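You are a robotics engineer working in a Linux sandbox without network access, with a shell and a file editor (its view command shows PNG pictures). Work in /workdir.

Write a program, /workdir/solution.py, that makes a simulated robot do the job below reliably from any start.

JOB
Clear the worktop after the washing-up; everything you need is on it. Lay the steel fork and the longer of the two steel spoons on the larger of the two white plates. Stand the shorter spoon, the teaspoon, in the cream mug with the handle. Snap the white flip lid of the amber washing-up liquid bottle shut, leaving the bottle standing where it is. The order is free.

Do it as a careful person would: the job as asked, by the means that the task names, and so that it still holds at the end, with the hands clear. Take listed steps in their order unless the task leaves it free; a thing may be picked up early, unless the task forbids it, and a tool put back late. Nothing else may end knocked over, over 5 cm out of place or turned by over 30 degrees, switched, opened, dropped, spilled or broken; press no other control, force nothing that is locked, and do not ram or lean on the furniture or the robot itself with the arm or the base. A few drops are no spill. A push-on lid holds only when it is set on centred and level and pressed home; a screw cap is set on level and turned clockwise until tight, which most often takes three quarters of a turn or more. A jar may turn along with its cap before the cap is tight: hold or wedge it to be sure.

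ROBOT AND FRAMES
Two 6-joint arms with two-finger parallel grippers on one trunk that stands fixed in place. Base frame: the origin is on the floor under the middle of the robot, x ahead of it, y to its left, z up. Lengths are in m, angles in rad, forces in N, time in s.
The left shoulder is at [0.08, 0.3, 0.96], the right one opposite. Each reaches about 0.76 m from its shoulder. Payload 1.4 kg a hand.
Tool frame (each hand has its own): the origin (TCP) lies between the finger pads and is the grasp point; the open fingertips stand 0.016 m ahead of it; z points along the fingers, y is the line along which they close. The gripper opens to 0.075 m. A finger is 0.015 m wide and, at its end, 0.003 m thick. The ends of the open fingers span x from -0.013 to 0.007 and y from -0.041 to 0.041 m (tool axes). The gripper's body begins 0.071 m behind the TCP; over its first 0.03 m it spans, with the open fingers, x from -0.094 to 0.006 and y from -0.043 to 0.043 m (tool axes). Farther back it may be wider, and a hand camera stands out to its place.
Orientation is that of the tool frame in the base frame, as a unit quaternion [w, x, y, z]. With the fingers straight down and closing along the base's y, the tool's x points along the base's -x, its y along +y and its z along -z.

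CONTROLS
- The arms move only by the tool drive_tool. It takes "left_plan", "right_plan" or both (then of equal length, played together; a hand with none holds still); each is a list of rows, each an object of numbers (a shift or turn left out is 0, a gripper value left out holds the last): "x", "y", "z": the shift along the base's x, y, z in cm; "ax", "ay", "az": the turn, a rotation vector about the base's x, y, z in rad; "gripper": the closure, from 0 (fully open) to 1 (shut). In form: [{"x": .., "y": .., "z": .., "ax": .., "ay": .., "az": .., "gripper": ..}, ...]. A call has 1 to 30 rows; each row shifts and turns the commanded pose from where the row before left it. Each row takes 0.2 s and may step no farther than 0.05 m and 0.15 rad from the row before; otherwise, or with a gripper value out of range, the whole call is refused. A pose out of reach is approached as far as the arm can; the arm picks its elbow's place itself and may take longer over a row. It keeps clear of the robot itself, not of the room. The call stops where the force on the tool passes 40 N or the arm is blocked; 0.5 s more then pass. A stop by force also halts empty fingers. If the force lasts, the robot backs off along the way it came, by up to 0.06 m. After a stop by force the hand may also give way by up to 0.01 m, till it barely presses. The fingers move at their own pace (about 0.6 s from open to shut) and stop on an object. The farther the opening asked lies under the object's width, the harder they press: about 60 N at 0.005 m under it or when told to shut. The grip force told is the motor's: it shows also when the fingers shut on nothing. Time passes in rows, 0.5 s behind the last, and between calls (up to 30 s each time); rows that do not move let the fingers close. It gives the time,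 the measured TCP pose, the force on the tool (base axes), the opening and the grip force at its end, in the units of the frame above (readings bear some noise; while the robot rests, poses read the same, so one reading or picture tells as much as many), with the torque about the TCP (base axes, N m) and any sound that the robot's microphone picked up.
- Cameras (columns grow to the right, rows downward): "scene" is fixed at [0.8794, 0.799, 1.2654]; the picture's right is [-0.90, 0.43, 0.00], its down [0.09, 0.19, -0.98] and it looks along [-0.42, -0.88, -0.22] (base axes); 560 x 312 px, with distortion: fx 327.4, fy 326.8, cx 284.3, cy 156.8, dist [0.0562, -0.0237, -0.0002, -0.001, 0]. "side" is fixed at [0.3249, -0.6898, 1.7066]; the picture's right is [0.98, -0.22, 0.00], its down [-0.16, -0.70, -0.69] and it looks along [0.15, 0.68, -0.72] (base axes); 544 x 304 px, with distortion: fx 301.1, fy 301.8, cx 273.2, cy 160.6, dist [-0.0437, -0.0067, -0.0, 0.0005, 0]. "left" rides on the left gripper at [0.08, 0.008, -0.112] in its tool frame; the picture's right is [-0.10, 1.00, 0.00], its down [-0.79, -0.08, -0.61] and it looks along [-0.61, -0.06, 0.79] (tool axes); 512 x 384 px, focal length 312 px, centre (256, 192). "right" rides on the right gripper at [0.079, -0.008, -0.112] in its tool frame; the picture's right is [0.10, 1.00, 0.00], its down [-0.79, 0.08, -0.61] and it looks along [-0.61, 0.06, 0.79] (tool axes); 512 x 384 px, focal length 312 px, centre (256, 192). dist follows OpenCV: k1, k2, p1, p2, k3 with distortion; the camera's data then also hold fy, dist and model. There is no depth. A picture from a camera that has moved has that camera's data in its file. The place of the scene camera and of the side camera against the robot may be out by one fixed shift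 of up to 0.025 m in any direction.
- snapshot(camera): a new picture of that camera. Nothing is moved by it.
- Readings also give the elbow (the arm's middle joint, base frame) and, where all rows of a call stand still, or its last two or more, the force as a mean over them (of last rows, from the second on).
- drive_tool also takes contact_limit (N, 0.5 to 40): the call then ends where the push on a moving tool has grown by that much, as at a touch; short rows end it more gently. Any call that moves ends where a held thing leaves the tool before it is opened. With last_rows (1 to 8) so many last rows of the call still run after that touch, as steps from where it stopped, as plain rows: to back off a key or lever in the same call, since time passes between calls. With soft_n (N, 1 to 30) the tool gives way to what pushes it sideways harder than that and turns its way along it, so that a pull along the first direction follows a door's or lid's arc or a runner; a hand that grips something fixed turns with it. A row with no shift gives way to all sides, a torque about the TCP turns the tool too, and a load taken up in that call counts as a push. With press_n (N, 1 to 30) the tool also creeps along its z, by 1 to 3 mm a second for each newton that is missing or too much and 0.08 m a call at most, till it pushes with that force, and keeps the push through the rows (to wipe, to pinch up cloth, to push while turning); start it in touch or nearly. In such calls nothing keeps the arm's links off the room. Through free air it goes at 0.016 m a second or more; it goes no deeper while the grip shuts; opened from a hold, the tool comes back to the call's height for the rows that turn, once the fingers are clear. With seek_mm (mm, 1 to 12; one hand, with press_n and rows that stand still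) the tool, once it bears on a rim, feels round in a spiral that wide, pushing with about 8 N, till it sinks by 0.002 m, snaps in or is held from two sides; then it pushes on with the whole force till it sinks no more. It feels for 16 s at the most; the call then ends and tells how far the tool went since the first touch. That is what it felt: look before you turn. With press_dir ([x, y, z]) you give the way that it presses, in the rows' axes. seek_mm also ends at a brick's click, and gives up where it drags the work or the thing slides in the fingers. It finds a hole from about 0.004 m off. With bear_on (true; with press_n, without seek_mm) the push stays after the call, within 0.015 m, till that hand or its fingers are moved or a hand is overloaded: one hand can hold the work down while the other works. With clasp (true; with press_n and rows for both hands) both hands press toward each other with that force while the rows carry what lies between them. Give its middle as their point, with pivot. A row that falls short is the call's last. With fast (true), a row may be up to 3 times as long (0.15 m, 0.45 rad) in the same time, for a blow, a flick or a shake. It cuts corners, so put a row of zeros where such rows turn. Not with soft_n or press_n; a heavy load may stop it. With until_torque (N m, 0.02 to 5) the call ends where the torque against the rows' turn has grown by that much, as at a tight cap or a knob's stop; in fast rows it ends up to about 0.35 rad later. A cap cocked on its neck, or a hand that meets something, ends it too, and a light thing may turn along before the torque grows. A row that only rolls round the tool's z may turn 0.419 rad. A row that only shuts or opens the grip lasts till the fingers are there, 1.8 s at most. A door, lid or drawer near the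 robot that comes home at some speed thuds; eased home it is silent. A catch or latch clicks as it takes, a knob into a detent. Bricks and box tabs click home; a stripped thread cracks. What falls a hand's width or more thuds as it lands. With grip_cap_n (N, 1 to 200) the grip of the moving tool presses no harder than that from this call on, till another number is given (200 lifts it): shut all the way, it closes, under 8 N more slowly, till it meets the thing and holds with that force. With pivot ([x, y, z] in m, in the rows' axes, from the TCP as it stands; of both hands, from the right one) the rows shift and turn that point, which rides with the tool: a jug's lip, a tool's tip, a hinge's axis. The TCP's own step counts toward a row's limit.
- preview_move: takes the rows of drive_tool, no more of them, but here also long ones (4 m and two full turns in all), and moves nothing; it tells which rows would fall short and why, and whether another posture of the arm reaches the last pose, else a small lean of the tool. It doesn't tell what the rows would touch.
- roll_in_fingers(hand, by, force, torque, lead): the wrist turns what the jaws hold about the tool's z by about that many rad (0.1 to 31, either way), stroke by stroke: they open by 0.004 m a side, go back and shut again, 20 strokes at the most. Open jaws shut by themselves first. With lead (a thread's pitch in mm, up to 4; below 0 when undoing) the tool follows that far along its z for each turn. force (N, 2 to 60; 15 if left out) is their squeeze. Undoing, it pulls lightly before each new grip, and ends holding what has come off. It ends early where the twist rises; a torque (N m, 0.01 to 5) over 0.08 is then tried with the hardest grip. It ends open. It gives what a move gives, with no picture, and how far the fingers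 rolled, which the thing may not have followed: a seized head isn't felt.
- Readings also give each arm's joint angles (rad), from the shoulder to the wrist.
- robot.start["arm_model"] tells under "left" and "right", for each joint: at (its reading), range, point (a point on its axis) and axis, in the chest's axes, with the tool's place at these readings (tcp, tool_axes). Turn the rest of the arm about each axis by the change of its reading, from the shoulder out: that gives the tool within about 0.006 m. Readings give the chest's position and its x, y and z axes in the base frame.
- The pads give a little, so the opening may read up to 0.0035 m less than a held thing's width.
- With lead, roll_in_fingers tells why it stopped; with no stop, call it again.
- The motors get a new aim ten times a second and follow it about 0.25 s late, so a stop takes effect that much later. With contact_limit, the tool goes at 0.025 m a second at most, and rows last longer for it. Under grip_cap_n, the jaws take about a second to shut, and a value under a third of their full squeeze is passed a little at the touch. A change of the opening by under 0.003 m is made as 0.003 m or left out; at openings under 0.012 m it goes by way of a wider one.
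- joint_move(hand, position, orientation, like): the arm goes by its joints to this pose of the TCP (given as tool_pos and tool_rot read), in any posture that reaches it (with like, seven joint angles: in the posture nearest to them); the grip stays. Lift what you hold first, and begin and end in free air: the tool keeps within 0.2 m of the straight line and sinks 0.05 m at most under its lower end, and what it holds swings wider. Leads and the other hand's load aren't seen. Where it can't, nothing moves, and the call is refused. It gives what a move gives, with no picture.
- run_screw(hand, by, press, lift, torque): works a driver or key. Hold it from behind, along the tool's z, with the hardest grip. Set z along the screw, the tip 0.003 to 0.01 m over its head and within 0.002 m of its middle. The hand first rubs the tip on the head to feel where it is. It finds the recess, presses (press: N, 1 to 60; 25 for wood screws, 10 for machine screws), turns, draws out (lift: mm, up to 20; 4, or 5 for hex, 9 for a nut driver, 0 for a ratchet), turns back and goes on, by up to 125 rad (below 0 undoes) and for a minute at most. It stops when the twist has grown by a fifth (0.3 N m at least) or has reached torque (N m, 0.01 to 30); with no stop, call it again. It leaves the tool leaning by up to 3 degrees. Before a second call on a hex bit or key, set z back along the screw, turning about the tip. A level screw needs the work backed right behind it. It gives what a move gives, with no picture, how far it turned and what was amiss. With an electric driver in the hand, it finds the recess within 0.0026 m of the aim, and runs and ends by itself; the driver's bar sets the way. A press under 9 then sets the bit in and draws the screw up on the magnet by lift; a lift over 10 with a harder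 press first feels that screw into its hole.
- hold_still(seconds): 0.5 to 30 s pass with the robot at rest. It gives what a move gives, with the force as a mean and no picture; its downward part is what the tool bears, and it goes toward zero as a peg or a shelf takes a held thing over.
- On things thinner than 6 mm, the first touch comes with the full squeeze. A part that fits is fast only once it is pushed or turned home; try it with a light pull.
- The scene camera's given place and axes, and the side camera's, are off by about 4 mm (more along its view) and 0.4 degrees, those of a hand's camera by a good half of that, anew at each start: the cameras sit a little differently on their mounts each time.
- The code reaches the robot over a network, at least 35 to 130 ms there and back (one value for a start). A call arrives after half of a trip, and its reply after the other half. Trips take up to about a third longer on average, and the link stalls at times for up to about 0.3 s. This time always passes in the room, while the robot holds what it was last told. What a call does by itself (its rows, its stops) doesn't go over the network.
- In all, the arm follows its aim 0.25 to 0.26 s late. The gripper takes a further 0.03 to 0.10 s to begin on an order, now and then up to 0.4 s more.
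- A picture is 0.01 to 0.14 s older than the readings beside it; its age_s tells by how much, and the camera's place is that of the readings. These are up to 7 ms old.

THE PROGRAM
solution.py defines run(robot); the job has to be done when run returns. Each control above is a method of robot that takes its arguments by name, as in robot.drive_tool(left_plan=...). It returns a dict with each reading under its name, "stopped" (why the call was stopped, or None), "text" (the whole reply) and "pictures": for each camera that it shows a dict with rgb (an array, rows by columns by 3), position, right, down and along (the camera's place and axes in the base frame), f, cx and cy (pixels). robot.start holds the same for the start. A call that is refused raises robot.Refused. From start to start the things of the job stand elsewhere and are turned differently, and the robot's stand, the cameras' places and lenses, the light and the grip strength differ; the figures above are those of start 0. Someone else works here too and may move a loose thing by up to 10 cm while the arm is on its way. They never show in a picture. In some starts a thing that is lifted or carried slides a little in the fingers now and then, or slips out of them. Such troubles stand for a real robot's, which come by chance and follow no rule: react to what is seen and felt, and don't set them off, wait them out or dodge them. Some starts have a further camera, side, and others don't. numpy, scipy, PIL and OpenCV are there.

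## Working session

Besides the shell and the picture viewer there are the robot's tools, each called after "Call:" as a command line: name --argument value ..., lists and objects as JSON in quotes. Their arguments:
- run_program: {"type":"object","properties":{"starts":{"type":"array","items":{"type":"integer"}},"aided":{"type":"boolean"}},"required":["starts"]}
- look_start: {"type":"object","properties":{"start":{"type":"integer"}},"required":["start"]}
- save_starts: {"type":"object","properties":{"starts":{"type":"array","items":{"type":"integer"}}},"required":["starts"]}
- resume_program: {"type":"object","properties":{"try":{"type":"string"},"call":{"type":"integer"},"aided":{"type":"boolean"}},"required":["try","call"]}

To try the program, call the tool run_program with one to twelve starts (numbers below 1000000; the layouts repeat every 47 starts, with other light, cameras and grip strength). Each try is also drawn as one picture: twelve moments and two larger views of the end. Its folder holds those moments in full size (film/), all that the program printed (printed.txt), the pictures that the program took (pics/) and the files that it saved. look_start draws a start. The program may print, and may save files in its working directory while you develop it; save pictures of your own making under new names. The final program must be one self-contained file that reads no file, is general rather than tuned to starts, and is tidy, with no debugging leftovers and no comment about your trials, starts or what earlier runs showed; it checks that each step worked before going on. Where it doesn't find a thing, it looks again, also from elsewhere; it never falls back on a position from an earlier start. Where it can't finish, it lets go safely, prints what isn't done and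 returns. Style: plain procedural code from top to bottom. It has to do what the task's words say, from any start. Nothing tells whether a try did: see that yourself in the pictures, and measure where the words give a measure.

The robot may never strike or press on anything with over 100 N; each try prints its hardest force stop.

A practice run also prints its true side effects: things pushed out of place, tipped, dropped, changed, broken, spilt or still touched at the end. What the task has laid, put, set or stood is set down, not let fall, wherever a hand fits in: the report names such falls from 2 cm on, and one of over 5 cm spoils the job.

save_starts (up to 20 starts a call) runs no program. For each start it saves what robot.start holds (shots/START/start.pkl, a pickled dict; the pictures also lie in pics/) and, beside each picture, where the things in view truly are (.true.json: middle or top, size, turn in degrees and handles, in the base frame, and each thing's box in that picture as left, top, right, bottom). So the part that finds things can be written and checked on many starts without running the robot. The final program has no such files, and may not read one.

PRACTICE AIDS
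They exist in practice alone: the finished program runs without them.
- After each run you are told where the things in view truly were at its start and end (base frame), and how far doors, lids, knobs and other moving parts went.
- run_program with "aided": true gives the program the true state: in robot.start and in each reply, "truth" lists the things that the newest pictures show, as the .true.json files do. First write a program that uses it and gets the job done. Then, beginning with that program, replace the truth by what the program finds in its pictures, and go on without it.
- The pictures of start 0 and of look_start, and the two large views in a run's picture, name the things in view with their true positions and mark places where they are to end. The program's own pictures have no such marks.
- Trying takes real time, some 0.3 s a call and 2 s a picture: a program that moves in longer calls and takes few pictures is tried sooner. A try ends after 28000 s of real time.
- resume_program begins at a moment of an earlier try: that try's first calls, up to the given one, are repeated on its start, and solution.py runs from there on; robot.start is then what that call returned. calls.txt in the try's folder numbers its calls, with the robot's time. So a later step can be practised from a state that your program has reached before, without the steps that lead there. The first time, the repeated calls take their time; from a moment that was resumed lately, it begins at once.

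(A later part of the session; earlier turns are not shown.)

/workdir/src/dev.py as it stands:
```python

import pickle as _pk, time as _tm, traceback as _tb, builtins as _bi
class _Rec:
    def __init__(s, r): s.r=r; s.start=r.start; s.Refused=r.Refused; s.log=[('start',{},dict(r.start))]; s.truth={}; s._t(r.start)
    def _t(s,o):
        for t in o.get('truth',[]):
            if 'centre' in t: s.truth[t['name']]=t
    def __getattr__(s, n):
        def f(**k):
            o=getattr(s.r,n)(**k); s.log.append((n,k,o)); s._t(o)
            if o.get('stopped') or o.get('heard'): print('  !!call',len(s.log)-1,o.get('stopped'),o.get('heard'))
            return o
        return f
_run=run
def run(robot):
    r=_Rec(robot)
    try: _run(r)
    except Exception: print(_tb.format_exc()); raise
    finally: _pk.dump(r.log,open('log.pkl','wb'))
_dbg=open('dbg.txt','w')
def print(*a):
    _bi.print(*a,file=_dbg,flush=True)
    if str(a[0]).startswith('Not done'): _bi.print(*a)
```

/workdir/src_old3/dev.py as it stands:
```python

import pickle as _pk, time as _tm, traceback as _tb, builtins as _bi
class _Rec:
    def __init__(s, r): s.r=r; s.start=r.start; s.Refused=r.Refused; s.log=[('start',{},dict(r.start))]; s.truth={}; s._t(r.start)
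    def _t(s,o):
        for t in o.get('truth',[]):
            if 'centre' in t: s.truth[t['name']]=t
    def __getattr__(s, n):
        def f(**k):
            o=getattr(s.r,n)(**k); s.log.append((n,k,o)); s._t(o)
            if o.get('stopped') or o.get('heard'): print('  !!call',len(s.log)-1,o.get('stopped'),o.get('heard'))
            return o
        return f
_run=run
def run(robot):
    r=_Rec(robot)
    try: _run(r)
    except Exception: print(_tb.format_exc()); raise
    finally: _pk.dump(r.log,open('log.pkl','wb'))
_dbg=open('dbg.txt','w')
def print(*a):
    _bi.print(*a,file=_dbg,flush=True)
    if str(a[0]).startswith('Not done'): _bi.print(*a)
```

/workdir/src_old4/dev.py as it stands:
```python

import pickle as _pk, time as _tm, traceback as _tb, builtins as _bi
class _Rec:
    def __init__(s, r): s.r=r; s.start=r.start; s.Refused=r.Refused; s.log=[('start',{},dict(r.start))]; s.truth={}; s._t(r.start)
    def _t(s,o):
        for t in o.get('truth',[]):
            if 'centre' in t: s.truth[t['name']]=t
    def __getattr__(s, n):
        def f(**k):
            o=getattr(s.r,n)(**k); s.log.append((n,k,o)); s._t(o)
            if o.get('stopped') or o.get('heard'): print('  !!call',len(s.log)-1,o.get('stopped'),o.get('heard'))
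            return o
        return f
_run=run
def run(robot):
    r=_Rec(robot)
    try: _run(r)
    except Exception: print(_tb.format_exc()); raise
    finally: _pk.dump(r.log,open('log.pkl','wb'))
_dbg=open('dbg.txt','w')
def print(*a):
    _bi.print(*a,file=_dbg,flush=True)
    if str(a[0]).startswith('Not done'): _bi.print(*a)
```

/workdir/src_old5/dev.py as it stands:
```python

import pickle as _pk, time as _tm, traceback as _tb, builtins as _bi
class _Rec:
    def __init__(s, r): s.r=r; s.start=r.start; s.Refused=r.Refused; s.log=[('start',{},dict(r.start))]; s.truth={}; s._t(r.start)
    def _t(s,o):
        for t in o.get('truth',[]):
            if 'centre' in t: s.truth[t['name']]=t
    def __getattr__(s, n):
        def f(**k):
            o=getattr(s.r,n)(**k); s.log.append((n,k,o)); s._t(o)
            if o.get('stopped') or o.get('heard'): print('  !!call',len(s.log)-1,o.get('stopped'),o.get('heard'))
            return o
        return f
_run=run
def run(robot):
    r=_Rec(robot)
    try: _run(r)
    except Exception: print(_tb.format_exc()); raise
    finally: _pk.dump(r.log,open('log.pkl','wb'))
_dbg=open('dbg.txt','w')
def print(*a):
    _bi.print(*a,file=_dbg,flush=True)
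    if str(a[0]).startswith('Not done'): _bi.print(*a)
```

Call:
run_program --starts '[114,24,48,50,51,52,56,59]' --aided false

```text
start 114: the program ran to its end; ended at 482 s after 246 calls; force stops 0; side effects: none; picture: runs/020_start114/film.png
truly, at the start (base frame, m): fork middle [0.664, 0.184, 0.911], turned 23.0 degrees; dinner plate middle [0.476, -0.023, 0.912], turned 90.0 degrees; spoon middle [0.459, 0.23, 0.909], turned 55.0 degrees; teaspoon middle [0.497, -0.317, 0.907], turned 85.0 degrees; mug top [0.468, -0.452, 0.907], turned -74.0 degrees; flip lid of the washing-up liquid middle [0.738, -0.137, 1.113], turned to 70.0 degrees (shut 0.0, open 150.0); mug middle [0.473, -0.469, 0.947], turned -74.0 degrees; spray bottle middle [0.5, 0.403, 1.035], turned -90.0 degrees; spray bottle trigger middle [0.5, 0.439, 1.125], turned to -0.0 degrees (shut 0.0, open 20.0); middle cupboard drawer middle [0.675, -0.37, 0.777], slid to 0.0 (shut 0.0, open 0.665); top drawer unit drawer middle [0.675, 0.19, 0.777], slid to 0.0 (shut 0.0, open 0.665); side plate middle [0.71, 0.355, 0.91], turned -90.0 degrees
truly, at the end (base frame, m): fork middle [0.476, -0.003, 0.923], turned 0.0 degrees; dinner plate middle [0.476, -0.023, 0.912], turned 90.0 degrees; spoon middle [0.466, -0.054, 0.925], turned -15.0 degrees; teaspoon middle [0.474, -0.47, 0.969], turned 109.0 degrees; mug top [0.468, -0.452, 0.907], turned -74.0 degrees; flip lid of the washing-up liquid middle [0.746, -0.124, 1.101], turned to -0.0 degrees (shut 0.0, open 150.0); mug middle [0.473, -0.469, 0.947], turned -74.0 degrees; spray bottle middle [0.5, 0.403, 1.035], turned -90.0 degrees; spray bottle trigger middle [0.5, 0.439, 1.125], turned to -0.0 degrees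 (shut 0.0, open 20.0)
truly, parts that move: flip lid of the washing-up liquid turns from 0 (shut) to 150 (open) degrees: 70 at the start, -0 to 70 on the way, -0 at the end; spray bottle trigger turns from 0 (shut) to 20 (open) degrees: -0 at the start, -0 to -0 on the way, -0 at the end; middle cupboard drawer slides from 0 (shut) to 665 (open) mm: 0 at the start, 0 to 0 on the way, 0 at the end; top drawer unit drawer slides from 0 (shut) to 665 (open) mm: 0 at the start, 0 to 0 on the way, 0 at the end; second drawer unit drawer slides from 0 (shut) to 665 (open) mm: 0 at the start, 0 to 0 on the way, 0 at the end

start 24: the program ran to its end; ended at 357 s after 186 calls; force stops 0; side effects: none; picture: runs/020_start24/film.png
truly, at the start (base frame, m): fork middle [0.625, 0.191, 0.911], turned 165.0 degrees; dinner plate middle [0.5, -0.033, 0.912], turned -90.0 degrees; spoon middle [0.416, 0.286, 0.909], turned -88.0 degrees; teaspoon middle [0.496, -0.292, 0.907], turned 2.0 degrees; mug top [0.538, -0.447, 0.907], turned -35.0 degrees; flip lid of the washing-up liquid middle [0.75, -0.125, 1.113], turned to 70.0 degrees (shut 0.0, open 150.0); spray bottle middle [0.5, 0.403, 1.035], turned -90.0 degrees; mug middle [0.553, -0.457, 0.947], turned -35.0 degrees; middle cupboard drawer middle [0.675, -0.37, 0.777], slid to 0.0 (shut 0.0, open 0.665); top drawer unit drawer middle [0.675, 0.19, 0.777], slid to 0.0 (shut 0.0, open 0.665); side plate middle [0.71, 0.355, 0.91], turned -90.0 degrees
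truly, at the end (base frame, m): fork middle [0.496, -0.049, 0.922], turned 150.0 degrees; dinner plate middle [0.5, -0.033, 0.912], turned -90.0 degrees; spoon middle [0.526, -0.01, 0.921], turned 151.0 degrees; teaspoon middle [0.556, -0.43, 0.973], turned -140.0 degrees; mug top [0.538, -0.447, 0.907], turned -35.0 degrees; flip lid of the washing-up liquid middle [0.765, -0.122, 1.101], turned to -0.0 degrees (shut 0.0, open 150.0); spray bottle middle [0.5, 0.403, 1.035], turned -90.0 degrees; mug middle [0.553, -0.457, 0.947], turned -35.0 degrees
truly, parts that move: flip lid of the washing-up liquid turns from 0 (shut) to 150 (open) degrees: 70 at the start, -0 to 70 on the way, -0 at the end; middle cupboard drawer slides from 0 (shut) to 665 (open) mm: 0 at the start, 0 to 0 on the way, 0 at the end; top drawer unit drawer slides from 0 (shut) to 665 (open) mm: 0 at the start, 0 to 0 on the way, 0 at the end; spray bottle trigger turns from 0 (shut) to 20 (open) degrees: -0 at the start, -0 to -0 on the way, -0 at the end; tank lid turns from 0 (shut) to 160 (open) degrees: 141.2 at the start, 141.2 to 141.2 on the way, 141.2 at the end

start 48: the program ran to its end; ended at 399 s after 204 calls; force stops 0; side effects: none; picture: runs/020_start48/film.png
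truly, at the start (base frame, m): fork middle [0.525, 0.251, 0.911], turned -90.0 degrees; dinner plate middle [0.5, 0.017, 0.912], turned -90.0 degrees; spoon middle [0.425, 0.271, 0.909], turned -89.0 degrees; teaspoon middle [0.423, -0.242, 0.907], turned -62.0 degrees; mug top [0.58, -0.36, 0.907], turned -111.0 degrees; flip lid of the washing-up liquid middle [0.741, -0.091, 1.113], turned to 70.0 degrees (shut 0.0, open 150.0); spray bottle middle [0.5, 0.453, 1.035], turned -90.0 degrees; mug middle [0.574, -0.377, 0.947], turned -111.0 degrees; spray bottle trigger middle [0.5, 0.489, 1.125], turned to -0.0 degrees (shut 0.0, open 20.0); middle cupboard drawer middle [0.675, -0.32, 0.777], slid to 0.0 (shut 0.0, open 0.665); top drawer unit drawer middle [0.675, 0.24, 0.777], slid to 0.0 (shut 0.0, open 0.665); side plate middle [0.71, 0.405, 0.91], turned -90.0 degrees
truly, at the end (base frame, m): fork middle [0.519, 0.017, 0.922], turned -106.0 degrees; dinner plate middle [0.5, 0.017, 0.912], turned -90.0 degrees; spoon middle [0.473, 0.027, 0.924], turned -106.0 degrees; teaspoon middle [0.592, -0.38, 0.971], turned 128.0 degrees; mug top [0.58, -0.36, 0.907], turned -111.0 degrees; flip lid of the washing-up liquid middle [0.75, -0.079, 1.101], turned to -0.0 degrees (shut 0.0, open 150.0); spray bottle middle [0.5, 0.453, 1.035], turned -90.0 degrees; spray bottle trigger middle [0.5, 0.489, 1.125], turned to -0.0 degrees (shut 0.0, open 20.0); mug middle [0.574, -0.377, 0.947], turned -111.0 degrees
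truly, parts that move: flip lid of the washing-up liquid turns from 0 (shut) to 150 (open) degrees: 70 at the start, -0 to 70 on the way, -0 at the end; spray bottle trigger turns from 0 (shut) to 20 (open) degrees: -0 at the start, -0 to -0 on the way, -0 at the end; middle cupboard drawer slides from 0 (shut) to 665 (open) mm: 0 at the start, 0 to 0 on the way, 0 at the end; top drawer unit drawer slides from 0 (shut) to 665 (open) mm: 0 at the start, 0 to 0 on the way, 0 at the end; tank lid turns from 0 (shut) to 160 (open) degrees: 141.2 at the start, 141.2 to 141.2 on the way, 141.2 at the end; second drawer unit drawer slides from 0 (shut) to 665 (open) mm: 0 at the start, 0 to 0 on the way, 0 at the end

start 50: the program ran to its end; ended at 368 s after 194 calls; force stops 0; side effects: none; picture: runs/020_start50/film.png
truly, at the start (base frame, m): fork middle [0.562, 0.116, 0.911], turned -86.0 degrees; dinner plate middle [0.5, -0.133, 0.912], turned -90.0 degrees; spoon middle [0.42, 0.124, 0.909], turned 94.0 degrees; teaspoon middle [0.452, -0.324, 0.907], turned 163.0 degrees; mug top [0.483, -0.443, 0.907], turned -56.0 degrees; flip lid of the washing-up liquid middle [0.714, -0.183, 1.113], turned to 70.0 degrees (shut 0.0, open 150.0); spray bottle middle [0.5, 0.303, 1.035], turned -90.0 degrees; mug middle [0.493, -0.458, 0.947], turned -56.0 degrees; spray bottle trigger middle [0.5, 0.339, 1.125], turned to -0.0 degrees (shut 0.0, open 20.0); side plate middle [0.71, 0.255, 0.91], turned -90.0 degrees; middle cupboard drawer middle [0.675, -0.47, 0.777], slid to 0.0 (shut 0.0, open 0.665); washing-up liquid middle [0.716, -0.197, 0.997], turned 9.0 degrees; top drawer unit drawer middle [0.675, 0.09, 0.777], slid to 0.0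 (shut 0.0, open 0.665)
truly, at the end (base frame, m): fork middle [0.466, -0.101, 0.925], turned -124.0 degrees; dinner plate middle [0.5, -0.133, 0.912], turned -90.0 degrees; spoon middle [0.513, -0.149, 0.921], turned 65.0 degrees; teaspoon middle [0.491, -0.457, 0.968], turned 132.0 degrees; mug top [0.483, -0.443, 0.907], turned -56.0 degrees; flip lid of the washing-up liquid middle [0.716, -0.198, 1.101], turned to -0.0 degrees (shut 0.0, open 150.0); mug middle [0.493, -0.458, 0.947], turned -56.0 degrees; spray bottle trigger middle [0.5, 0.339, 1.125], turned to -0.0 degrees (shut 0.0, open 20.0); spray bottle middle [0.5, 0.303, 1.035], turned -90.0 degrees
truly, parts that move: flip lid of the washing-up liquid turns from 0 (shut) to 150 (open) degrees: 70 at the start, -0 to 70 on the way, -0 at the end; spray bottle trigger turns from 0 (shut) to 20 (open) degrees: -0 at the start, -0 to -0 on the way, -0 at the end; middle cupboard drawer slides from 0 (shut) to 665 (open) mm: 0 at the start, 0 to 0 on the way, 0 at the end; top drawer unit drawer slides from 0 (shut) to 665 (open) mm: 0 at the start, 0 to 0 on the way, 0 at the end; second drawer unit drawer slides from 0 (shut) to 665 (open) mm: 0 at the start, 0 to 0 on the way, 0 at the end

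start 51: the program ran to its end; ended at 520 s after 263 calls; force stops 0; side effects: none; picture: runs/020_start51/film.png
truly, at the start (base frame, m): fork middle [0.575, 0.301, 0.911], turned -90.0 degrees; dinner plate middle [0.55, 0.067, 0.912], turned -90.0 degrees; spoon middle [0.54, 0.33, 0.909], turned -90.0 degrees; teaspoon middle [0.585, -0.14, 0.907], turned 138.0 degrees; mug top [0.601, -0.322, 0.907], turned -130.0 degrees; flip lid of the washing-up liquid middle [0.724, -0.018, 1.113], turned to 70.0 degrees (shut 0.0, open 150.0); mug middle [0.589, -0.336, 0.947], turned -130.0 degrees; spray bottle middle [0.55, 0.503, 1.035], turned -90.0 degrees; spray bottle trigger middle [0.55, 0.539, 1.125], turned to -0.0 degrees (shut 0.0, open 20.0); top drawer unit drawer middle [0.725, 0.29, 0.777], slid to 0.0 (shut 0.0, open 0.665); middle cupboard drawer middle [0.725, -0.27, 0.777], slid to 0.0 (shut 0.0, open 0.665)
truly, at the end (base frame, m): fork middle [0.545, 0.087, 0.922], turned -153.0 degrees; dinner plate middle [0.55, 0.067, 0.912], turned -90.0 degrees; spoon middle [0.566, 0.044, 0.921], turned -169.0 degrees; teaspoon middle [0.614, -0.307, 0.971], turned -118.0 degrees; mug top [0.601, -0.322, 0.907], turned -130.0 degrees; flip lid of the washing-up liquid middle [0.738, -0.013, 1.101], turned to -0.0 degrees (shut 0.0, open 150.0); spray bottle middle [0.55, 0.503, 1.035], turned -90.0 degrees; spray bottle trigger middle [0.55, 0.539, 1.125], turned to -0.0 degrees (shut 0.0, open 20.0); mug middle [0.589, -0.336, 0.947], turned -130.0 degrees
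truly, parts that move: flip lid of the washing-up liquid turns from 0 (shut) to 150 (open) degrees: 70 at the start, -0 to 70 on the way, -0 at the end; spray bottle trigger turns from 0 (shut) to 20 (open) degrees: -0 at the start, -0 to -0 on the way, -0 at the end; top drawer unit drawer slides from 0 (shut) to 665 (open) mm: 0 at the start, 0 to 0 on the way, 0 at the end; middle cupboard drawer slides from 0 (shut) to 665 (open) mm: 0 at the start, 0 to 0 on the way, 0 at the end; second drawer unit drawer slides from 0 (shut) to 665 (open) mm: 0 at the start, 0 to 0 on the way, 0 at the end; tank lid turns from 0 (shut) to 160 (open) degrees: 141.2 at the start, 141.2 to 141.2 on the way, 141.2 at the end

start 52: the program ran to its end; ended at 344 s after 178 calls; force stops 0; side effects: none; picture: runs/020_start52/film.png
truly, at the start (base frame, m): fork middle [0.569, 0.24, 0.911], turned -97.0 degrees; dinner plate middle [0.5, -0.033, 0.912], turned -90.0 degrees; spoon middle [0.397, 0.283, 0.909], turned -79.0 degrees; teaspoon middle [0.547, -0.253, 0.907], turned -98.0 degrees; mug top [0.535, -0.509, 0.907], turned -42.0 degrees; flip lid of the washing-up liquid middle [0.706, -0.079, 1.113], turned to 70.0 degrees (shut 0.0, open 150.0); spray bottle middle [0.5, 0.403, 1.035], turned -90.0 degrees; mug middle [0.548, -0.521, 0.947], turned -42.0 degrees; spray bottle trigger middle [0.5, 0.439, 1.125], turned to -0.0 degrees (shut 0.0, open 20.0); middle cupboard drawer middle [0.675, -0.37, 0.777], slid to 0.0 (shut 0.0, open 0.665); top drawer unit drawer middle [0.675, 0.19, 0.777], slid to 0.0 (shut 0.0, open 0.665); side plate middle [0.71, 0.355, 0.91], turned -90.0 degrees
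truly, at the end (base frame, m): fork middle [0.501, -0.057, 0.923], turned 164.0 degrees; dinner plate middle [0.5, -0.033, 0.912], turned -90.0 degrees; spoon middle [0.507, -0.012, 0.924], turned -12.0 degrees; teaspoon middle [0.548, -0.498, 0.968], turned -145.0 degrees; mug top [0.535, -0.509, 0.907], turned -42.0 degrees; flip lid of the washing-up liquid middle [0.709, -0.094, 1.101], turned to -0.0 degrees (shut 0.0, open 150.0); spray bottle middle [0.5, 0.403, 1.035], turned -90.0 degrees; spray bottle trigger middle [0.5, 0.439, 1.125], turned to -0.0 degrees (shut 0.0, open 20.0); mug middle [0.548, -0.521, 0.947], turned -42.0 degrees
truly, parts that move: flip lid of the washing-up liquid turns from 0 (shut) to 150 (open) degrees: 70 at the start, -0 to 70 on the way, -0 at the end; spray bottle trigger turns from 0 (shut) to 20 (open) degrees: -0 at the start, -0 to -0 on the way, -0 at the end; middle cupboard drawer slides from 0 (shut) to 665 (open) mm: 0 at the start, 0 to 0 on the way, 0 at the end; top drawer unit drawer slides from 0 (shut) to 665 (open) mm: 0 at the start, 0 to 0 on the way, 0 at the end; tank lid turns from 0 (shut) to 160 (open) degrees: 141.2 at the start, 141.2 to 141.2 on the way, 141.2 at the end

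start 56: the program ran to its end; ended at 330 s after 181 calls; force stops 0; side effects: none; picture: runs/020_start56/film.png
truly, at the start (base frame, m): fork middle [0.475, 0.351, 0.911], turned -90.0 degrees; dinner plate middle [0.45, 0.117, 0.912], turned -90.0 degrees; spoon middle [0.44, 0.38, 0.909], turned -90.0 degrees; teaspoon middle [0.486, -0.156, 0.907], turned -135.0 degrees; mug top [0.492, -0.379, 0.907], turned 87.0 degrees; flip lid of the washing-up liquid middle [0.685, 0.068, 1.113], turned to 70.0 degrees (shut 0.0, open 150.0); spray bottle middle [0.45, 0.553, 1.035], turned -90.0 degrees; spray bottle trigger middle [0.45, 0.589, 1.125], turned to -0.0 degrees (shut 0.0, open 20.0); mug middle [0.493, -0.361, 0.947], turned 87.0 degrees; side plate middle [0.66, 0.505, 0.91], turned -90.0 degrees
truly, at the end (base frame, m): fork middle [0.439, 0.136, 0.922], turned -135.0 degrees; dinner plate middle [0.45, 0.117, 0.912], turned -90.0 degrees; spoon middle [0.473, 0.109, 0.921], turned -136.0 degrees; teaspoon middle [0.502, -0.394, 0.969], turned 128.0 degrees; mug top [0.492, -0.379, 0.907], turned 87.0 degrees; flip lid of the washing-up liquid middle [0.672, 0.077, 1.101], turned to -0.0 degrees (shut 0.0, open 150.0); spray bottle middle [0.45, 0.553, 1.035], turned -90.0 degrees; mug middle [0.493, -0.361, 0.947], turned 87.0 degrees; spray bottle trigger middle [0.45, 0.589, 1.125], turned to -0.0 degrees (shut 0.0, open 20.0)
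truly, parts that move: flip lid of the washing-up liquid turns from 0 (shut) to 150 (open) degrees: 70 at the start, -0 to 70 on the way, -0 at the end; spray bottle trigger turns from 0 (shut) to 20 (open) degrees: -0 at the start, -0 to -0 on the way, -0 at the end; tank lid turns from 0 (shut) to 160 (open) degrees: 141.2 at the start, 141.2 to 141.2 on the way, 141.2 at the end; middle cupboard drawer slides from 0 (shut) to 665 (open) mm: 0 at the start, 0 to 0 on the way, 0 at the end; top drawer unit drawer slides from 0 (shut) to 665 (open) mm: 0 at the start, 0 to 0 on the way, 0 at the end

start 59: the program ran to its end; ended at 369 s after 193 calls; force stops 0; side effects: none; picture: runs/020_start59/film.png
truly, at the start (base frame, m): fork middle [0.609, 0.257, 0.911], turned 170.0 degrees; dinner plate middle [0.55, 0.017, 0.912], turned -90.0 degrees; spoon middle [0.452, 0.304, 0.909], turned -87.0 degrees; teaspoon middle [0.479, -0.22, 0.907], turned 160.0 degrees; flip lid of the washing-up liquid middle [0.757, -0.088, 1.113], turned to 70.0 degrees (shut 0.0, open 150.0); mug middle [0.494, -0.38, 0.947], turned -175.0 degrees; spray bottle middle [0.55, 0.453, 1.035], turned -90.0 degrees; spray bottle trigger middle [0.55, 0.489, 1.125], turned to -0.0 degrees (shut 0.0, open 20.0); middle cupboard drawer middle [0.725, -0.32, 0.777], slid to 0.0 (shut 0.0, open 0.665); top drawer unit drawer middle [0.725, 0.24, 0.777], slid to 0.0 (shut 0.0, open 0.665)
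truly, at the end (base frame, m): fork middle [0.532, 0.0, 0.923], turned 120.0 degrees; dinner plate middle [0.55, 0.018, 0.912], turned -90.0 degrees; spoon middle [0.569, 0.02, 0.921], turned 121.0 degrees; teaspoon middle [0.525, -0.39, 0.969], turned 144.0 degrees; mug top [0.512, -0.378, 0.907], turned -174.0 degrees; flip lid of the washing-up liquid middle [0.75, -0.075, 1.101], turned to -0.0 degrees (shut 0.0, open 150.0); mug middle [0.494, -0.38, 0.947], turned -174.0 degrees; spray bottle middle [0.55, 0.453, 1.035], turned -90.0 degrees; spray bottle trigger middle [0.55, 0.489, 1.125], turned to -0.0 degrees (shut 0.0, open 20.0)
truly, parts that move: flip lid of the washing-up liquid turns from 0 (shut) to 150 (open) degrees: 70 at the start, -0 to 70 on the way, -0 at the end; spray bottle trigger turns from 0 (shut) to 20 (open) degrees: -0 at the start, -0 to -0 on the way, -0 at the end; middle cupboard drawer slides from 0 (shut) to 665 (open) mm: 0 at the start, 0 to 0 on the way, 0 at the end; top drawer unit drawer slides from 0 (shut) to 665 (open) mm: 0 at the start, 0 to 0 on the way, 0 at the end; second drawer unit drawer slides from 0 (shut) to 665 (open) mm: 0 at the start, 0 to 0 on the way, 0 at the end
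```

```bash
cd /workdir && export OMP_NUM_THREADS=1 OPENBLAS_NUM_THREADS=1 && python anom.py 20 | cut -c1-200 | head -120; cat mk.sh
```

```text
## 020_start114
  note fork [ 0.659 0.19 0.404 -0. 0. -0.056] 0.44 v0+12
== fork left H t40 b-9 s-15 plate
  confirm fork v24 [-6 -2 11] seen 0.93 score 0.01
  == fork left H t20 b-4 s-14 plate
  !!call 101 stopped in row 5 (left hand): the held thing left the tool; the commanded pose is now the measured one None
  MISSED c101 tipz 39 err [ 1 0 39] [-0.3 -0.8 -0. ] F [ 1. -1. -1.] w 0.0 34.8
  == fork left H t30 b0 s-15 plate
== spoon left H t30 b0 s-10 plate
  confirm mug v47 [11 -2 0] seen 1.0 score 0.8
  == teaspoon right H t-10 b-4 s-11 None
  == teaspoon right B t-10 b0 s-17 mug
## 020_start24
## 020_start48
== fork left B t-0 b-9 s-16 plate
  confirm fork v22 [1 2 0] seen 0.75 score -0.0
  MISSED c80 tipz 17 err [-3 0 16] [ 0. 0.1 -0.1] F [-4. 0. -1.] w 0.026 0.0
  == fork left B t-0 b-22 s2 plate
== teaspoon right B t-10 b0 s-25 mug
  confirm mug v44 [-5 0 0] seen 0.6 score 0.29
## 020_start50
## 020_start51
== fork left B t20 b-9 s-14 plate
  over c100 tipz 31 err [ -1 0 -14] [0.7 1.2 0.1] F [ 8. -2. 0.] w 0.0068 49.9
  == teaspoon right B t30 b9 s-12 None
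  confirm teaspoon v43 [-1 0 0] seen 1.0 score 0.01
  MISSED c178 tipz 17 err [-9 6 17] [-0. 0.1 0.1] F [-2. -1. -0.] w 0.0239 0.1
  == teaspoon right B t20 b0 s-13 None
  == teaspoon right B t-10 b0 s-25 mug
  confirm mug v57 [1 0 0] seen 0.6 score 0.33
  in mug 0.28 [ 0.625 -0.286 1.018] 61
## 020_start52
== teaspoon right B t-0 b-9 s-16 mug
  confirm fork v44 [ 9 -6 62] seen 1.0 score 0.33
## 020_start56
  lid [144. 75.] 0.25 16
== teaspoon right B t10 b0 s-28 mug
  lifted c148 tipz 49 err [17 6 4] [ 1.8 -4.4 -0.1] F [-4. -2. -2.] w 0.0067 52.6
## 020_start59
  note mug [ 0.502 -0.375 0. 0. 0. 0. ] 0.25 v0+12
== spoon left H t30 b4 s-10 plate
  confirm spoon v28 [2 3 0] seen 0.89 score 0.01
  == spoon left B t40 b-4 s-10 plate
#!/bin/sh
# ./mk.sh [x files]: debug build; ./mk.sh final: tidy build
cd /workdir
if [ "$1" = final ]; then cat src/p*.py | grep -v '#DBG' > solution.py; else cat src/p*.py src/dbg.py "$@" src/dev.py > solution.py; fi
python -m py_compile solution.py; python -m pyflakes solution.py 2>/dev/null | head
```

```bash
cd /workdir && ls runs | tail -30; wc -l src/*
```

```text
017_start32
017_start33
017_start34
017_start35
017_start36
017_start6
018_start36
018_start49
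018_start54
018_start57
018_start60
018_start65
018_start67
018_start83
019_start112
019_start114
019_start24
019_start55
019_start66
019_start68
019_start69
019_start71
020_start114
020_start24
020_start48
020_start50
020_start51
020_start52
020_start56
020_start59
   30 src/dbg.py
   23 src/dev.py
  292 src/p1_arm.py
  227 src/p2_views.py
  125 src/p3_solids.py
  218 src/p4_cutlery.py
  151 src/p5_ways.py
  127 src/p6_things.py
  294 src/p7_handling.py
  150 src/p8_lid.py
   44 src/p9_run.py
   22 src/x_flip.py
    5 src/x_head.py
   37 src/x_lid.py
   39 src/x_pick.py
   27 src/x_survey.py
 1811 total
```

```bash
cd /workdir && ./mk.sh final && wc -l solution.py && awk 'length>120' solution.py | wc -l; grep -n -i 'DBG\|print(\|open(\|truth\|pickle' solution.py; sed -n 1,300p solution.py
```

```text
1606 solution.py
0
1606:        print("Not done:" if step in job["to do"] else "Done:", outcome)
"""Clear the worktop: fork and spoon onto the dinner plate, teaspoon into the mug, flip lid shut.

The arms' readings are some degrees off, so every hand-camera picture is tied to the earlier ones
by the speckle of the worktop, and all poses are corrected by what those ties tell.
"""
import cv2
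import numpy as np
from scipy import ndimage
from scipy.spatial import KDTree
from scipy.spatial.transform import Rotation

HANDS = ("left", "right")
SIDE = {"left": 1.0, "right": -1.0}
JOINTS = [0, 1, 3, 4, 5, 6]
REST_POSTURE = np.array([0.0, 0.14, 2.065, 0.935, 1.57, 0.0])
JOINT_OFFSETS = np.radians([0.4, 0.3, 0.4, 3.0, 2.0, 2.2])
UPPER_ARM_AT_TRUNK = -0.9
UP = np.array([0.0, 0.0, 1.0])
TOP = 0.9
FULL_WIDTH = 0.075
FINGERTIP = np.array([0.002, 0.0, 0.016])


# ---------------------------------------------------------------- geometry

def turn(vector):
    """Rotation matrices from rotation vectors."""
    vector = np.asarray(vector, float)
    return Rotation.from_rotvec(vector.reshape(-1, 3)).as_matrix().reshape(vector.shape + (3,))


def turn_vector(matrix):
    return Rotation.from_matrix(matrix).as_rotvec()


def apply(matrix, vector):
    return np.einsum("...ij,...j->...i", matrix, vector)


def norm(vector):
    return np.linalg.norm(vector, axis=-1)


def level(angle):
    """Level unit vectors with the given headings."""
    return np.stack([np.cos(angle), np.sin(angle), np.zeros_like(angle)], -1)


def heading(vector):
    return np.arctan2(vector[..., 1], vector[..., 0])


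def wrap(angle):
    return (angle + np.pi) % (2 * np.pi) - np.pi


def cross_matrix(vector):
    return np.cross(np.eye(3), vector[..., None, :])


def combinations(*choices):
    return [grid.ravel() for grid in np.meshgrid(*choices, indexing="ij")]


def frame(place, axes=np.eye(3)):
    """Frames, as 4 x 4 matrices, from their places and axes."""
    shape = np.broadcast_shapes(np.shape(place)[:-1], axes.shape[:-2])
    frames = np.tile(np.eye(4), shape + (1, 1))
    frames[..., :3, :3], frames[..., :3, 3] = axes, place
    return frames


def parts(frames):
    return frames[..., :3, 3], frames[..., :3, :3]


def carried(frames, points):
    """Where a list of points, given in a frame's own axes, lies for each of the frames."""
    return apply(frames[..., None, :3, :3], points) + frames[..., None, :3, 3]


def raised(frames, height):
    return frame(height * UP) @ frames


def backed(frames, distance):
    return frames @ frame(-distance * UP)


def tool_axes(ahead, tilt, bank=0.0):
    """Tool orientation with the camera behind, the fingers tilted ahead and banked to the left."""
    ahead, tilt, bank = np.broadcast_arrays(ahead, tilt, bank)
    return (turn(ahead[..., None] * UP) @ turn(bank[..., None] * [1.0, 0, 0])
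            @ turn(tilt[..., None] * [0, -1.0, 0]) @ np.diag([-1.0, 1.0, -1.0]))


# ---------------------------------------------------------------- the arms

def read_pose(readings, hand):
    w, x, y, z = readings[hand + "_tool_rot"]
    return np.array(readings[hand + "_tool_pos"]), Rotation.from_quat([x, y, z, w]).as_matrix()


def picture_axes(picture):
    axes = np.column_stack([picture["right"], picture["down"], picture["along"]])
    return Rotation.from_matrix(axes).as_matrix()


def forward(arm, joints):
    """Tool place and axes, and a point and the axis of each joint, at the given joint readings."""
    axes, shift, points, pins = np.eye(3), np.zeros(joints.shape[:-1] + (3,)), [], []
    for k, (point, pin) in enumerate(zip(arm["points"], arm["pins"])):
        points.append(axes @ point + shift)
        axes = axes @ turn((joints[..., k, None] - arm["at"][k]) * pin)
        pins.append(axes @ pin)
        shift = points[-1] - axes @ point
    return axes @ arm["tcp"] + shift, axes @ arm["axes"], np.stack(points, -2), np.stack(pins, -2)


def link_angles(arm, place, axes):
    """Closed-form angles between the links for a tool pose."""
    upper, fore, short = arm["lengths"]
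    wrist = place + axes @ arm["wrist"]
    swing = heading(wrist - arm["points"][0])
    out, fingers = level(swing), axes[..., 2]
    pitch = np.arctan2(-fingers[..., 2], (fingers * out).sum(-1))
    yaw = np.arcsin(np.clip((fingers * level(swing + np.pi / 2)).sum(-1), -1, 1))
    normal = np.sin(pitch)[..., None] * out + np.cos(pitch)[..., None] * UP
    roll = np.arctan2((axes[..., 1] * normal).sum(-1), -(axes[..., 0] * normal).sum(-1))
    reach = ((wrist - arm["points"][0]) * out).sum(-1) - arm["offset"] - short * np.cos(pitch)
    rise = wrist[..., 2] - arm["points"][1, 2] + short * np.sin(pitch)
    bend = np.arccos(np.clip((reach**2 + rise**2 - upper**2 - fore**2) / (2 * upper * fore), -1, 1))
    lift = np.arctan2(-rise, reach) - np.arctan2(fore * np.sin(bend), upper + fore * np.cos(bend))
    return np.stack([swing, lift, bend, pitch - lift - bend, yaw, roll], -1)


def describe_arm(start, hand):
    model, chest = start["arm_model"][hand], np.array(start["chest position"])
    points, pins = np.array(model["point"])[JOINTS] + chest, np.array(model["axis"])[JOINTS]
    arm = {"at": np.array(model["at"])[JOINTS], "range": np.array(model["range"])[JOINTS],
           "points": points, "pins": pins / norm(pins)[:, None], "tcp": model["tcp"] + chest,
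           "axes": Rotation.from_matrix(np.transpose(model["tool_axes"])).as_matrix()}
    arm["range"][1, 0] = max(arm["range"][1, 0], UPPER_ARM_AT_TRUNK)
    wrist = points[5] + pins[5] * ((points[4] - points[5]) @ pins[5])
    arm["wrist"] = (wrist - arm["tcp"]) @ arm["axes"]
    arm["lengths"] = norm(np.array([points[2], points[3], wrist]) - points[1:4])
    arm["offset"] = norm((points[1] - points[0])[:2])
    arm["angles"] = link_angles(arm, arm["tcp"], arm["axes"])
    nudged = link_angles(arm, *forward(arm, arm["at"] + 0.05 * np.eye(6))[:2])
    arm["signs"] = np.sign(np.diag(nudged - arm["angles"]))
    arm["rest_shifts"] = joint_modes(arm, REST_POSTURE)[0][:3]
    place, axes = read_pose(start, hand)
    picture = start["pictures"][hand]
    arm["camera"] = (picture["position"] - place) @ axes
    arm["camera_axes"] = axes.T @ picture_axes(picture)
    arm["aim"] = inverse(arm, place, axes)[0]
    return arm


def inverse(arm, place, axes):
    """Joint readings for a read tool pose, and the angle left to the nearest limit."""
    angles = link_angles(arm, place, axes)
    joints = arm["at"] + arm["signs"] * (angles - arm["angles"])
    slack = np.minimum(joints - arm["range"][:, 0], arm["range"][:, 1] - joints).min(-1)
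    return joints, np.minimum(slack, 0.5 * (angles[..., 2] - 0.05))


def joint_modes(arm, joints):
    """Shift and turn of the tool by typical joint offsets and by the joints' sag under weight."""
    place, axes, points, pins = forward(arm, joints)
    moves = np.concatenate([np.cross(pins, place[..., None, :] - points), pins], -1)
    moves = np.swapaxes(moves, -1, -2)
    hand = place + axes @ (0.85 * arm["wrist"])
    lever = np.cross(pins, hand[..., None, :] - points)[..., None, :, 2]
    return np.concatenate([moves * JOINT_OFFSETS, 0.03 * moves * lever], -1), axes


def error_modes(arm, joints):
    """Shift and turn of the tool by one standard deviation of each fault that an arm may have.
    The arm is set up so that its joints' faults leave the tool's place right in the rest posture."""
    moves, axes = joint_modes(arm, joints)
    moves[..., :3, :] -= arm["rest_shifts"]
    none = np.zeros_like(axes)
    return np.concatenate([moves, np.concatenate([0.002 * axes, none], -2),
                           np.concatenate([none, 0.005 * axes], -2),
                           np.concatenate([none + 0.0015 * np.eye(3), none], -2)], -1)


def local_error(joints, others):
    """Covariance of the part of the error that only similar postures share."""
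    likeness = np.exp(-0.5 * (norm(joints[..., None, :] - others) / 0.6) ** 2)
    return likeness[..., None] * np.repeat([0.0008, 0.003], 3) ** 2


def pose_error(job, hand, joints):
    """Expected shift and turn from the read tool pose to the true one."""
    arm = job["arms"][hand]
    if "faults" not in arm:
        return np.zeros_like(joints)
    local = (local_error(joints, arm["postures"]) * arm["weights"]).sum(-2)
    return error_modes(arm, joints) @ arm["faults"] + local


def true_tool(job, hand, joints):
    place, axes = forward(job["arms"][hand], joints)[:2]
    error = pose_error(job, hand, joints)
    return frame(place + error[..., :3], turn(error[..., 3:]) @ axes)


def joints_for(job, hand, tools):
    """Joint readings that bring the tool truly to the given frames, and their slack."""
    arm, (place, axes) = job["arms"][hand], parts(tools)
    joints, slack = inverse(arm, place, axes)
    for _ in range(2):
        error = pose_error(job, hand, joints)
        joints, slack = inverse(arm, place - error[..., :3], turn(-error[..., 3:]) @ axes)
    return joints, slack


def joints_now(job, hand):
    return inverse(job["arms"][hand], *read_pose(job["now"], hand))[0]


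def tool_now(job, hand):
    return true_tool(job, hand, joints_now(job, hand))


def drive(job, hand, rows):
    """Play rows for one hand; tell whether it got to their end, or nearly."""
    robot, arm = job["robot"], job["arms"][hand]
    for first in range(0, len(rows), 30):
        try:
            job["now"] = reply = robot.drive_tool(**{hand + "_plan": rows[first:first + 30]})
        except robot.Refused:
            reply = dict(job["now"], stopped="refused")
        job["clicked"] |= "click" in str(reply.get("heard"))
        if reply["stopped"] or "out of reach" in reply["text"]:
            short = norm(forward(arm, arm["aim"])[0] - reply[hand + "_tool_pos"])
            arm["aim"] = joints_now(job, hand)
            return not reply["stopped"] and short < 0.02
    return True


def follow(job, hand, postures, step):
    """Command one set of joint readings after another, easing in and out, in rows of at most a step."""
    arm = job["arms"][hand]
    postures = np.clip(postures, *(arm["range"] + [0.02, -0.02]).T)
    path = np.concatenate(np.linspace([arm["aim"], *postures[:-1]], postures, 5, axis=1))
    places, axes = forward(arm, path)[:2]
    efforts = np.max([norm(np.diff(places, axis=0)), np.abs(np.diff(path, axis=0)).max(-1) / 6,
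                      norm(turn_vector(axes[1:] @ np.swapaxes(axes[:-1], 1, 2))) / 4], axis=0)
    done = np.r_[0, np.cumsum(efforts + 1e-9)]
    count = np.arange(int(done[-1] / step) + 4)
    pace = np.cumsum(np.min([count / 2, (count[::-1] + 1) / 4, np.ones(len(count))], axis=0))
    marks = np.column_stack([np.interp(pace / pace[-1], done / done[-1], joint) for joint in path.T])
    places, axes = forward(arm, marks)[:2]
    steps = np.hstack([100 * np.diff(places, axis=0),
                       turn_vector(axes[1:] @ np.swapaxes(axes[:-1], 1, 2))])
    arm["aim"] = path[-1]
    return drive(job, hand, [dict(zip(("x", "y", "z", "ax", "ay", "az"), row)) for row in steps.tolist()])


def move_to(job, hand, tool, step=0.015):
    """Drive the tool straight to a true frame."""
    (here, facing), (place, axes) = parts(true_tool(job, hand, job["arms"][hand]["aim"])), parts(tool)
    share = np.linspace(0.1, 1, 10)[:, None]
    way = frame(here + share * (place - here), turn(share * turn_vector(axes @ facing.T)) @ facing)
    return follow(job, hand, joints_for(job, hand, way)[0], step)


def shift(job, hand, offset, step=0.008):
    """Shift the commanded pose without turning it."""
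    return move_to(job, hand, frame(offset) @ true_tool(job, hand, job["arms"][hand]["aim"]), step)


def creep(job, hand, tool):
    """Slowly command as much more as the soft joints stand away from a true frame nearby."""
    rest = joints_for(job, hand, tool)[0] - joints_now(job, hand)
    return follow(job, hand, [job["arms"][hand]["aim"] + rest], 0.005)


def settle(job, hand, tool, fine=0.0015, near=0.008):
    """Make up for what the soft joints have left of the way to a true frame; tell whether it is near."""
    for _ in range(3):
        if fine < norm(parts(tool_now(job, hand) - tool)[0]) < 0.03:
            creep(job, hand, tool)
    return norm(parts(tool_now(job, hand) - tool)[0]) < near


def set_width(job, hand, width):
    drive(job, hand, [{"gripper": 1 - width / FULL_WIDTH}, {}])
    return job["now"][hand + "_width"]


# ---------------------------------------------------------------- pictures and their true poses

MAP_CORNER = np.array([0.26, -0.8])
MAP_SIZE = (0.6, 1.6)
PATCH = 20
FREE_ROWS = 290
```

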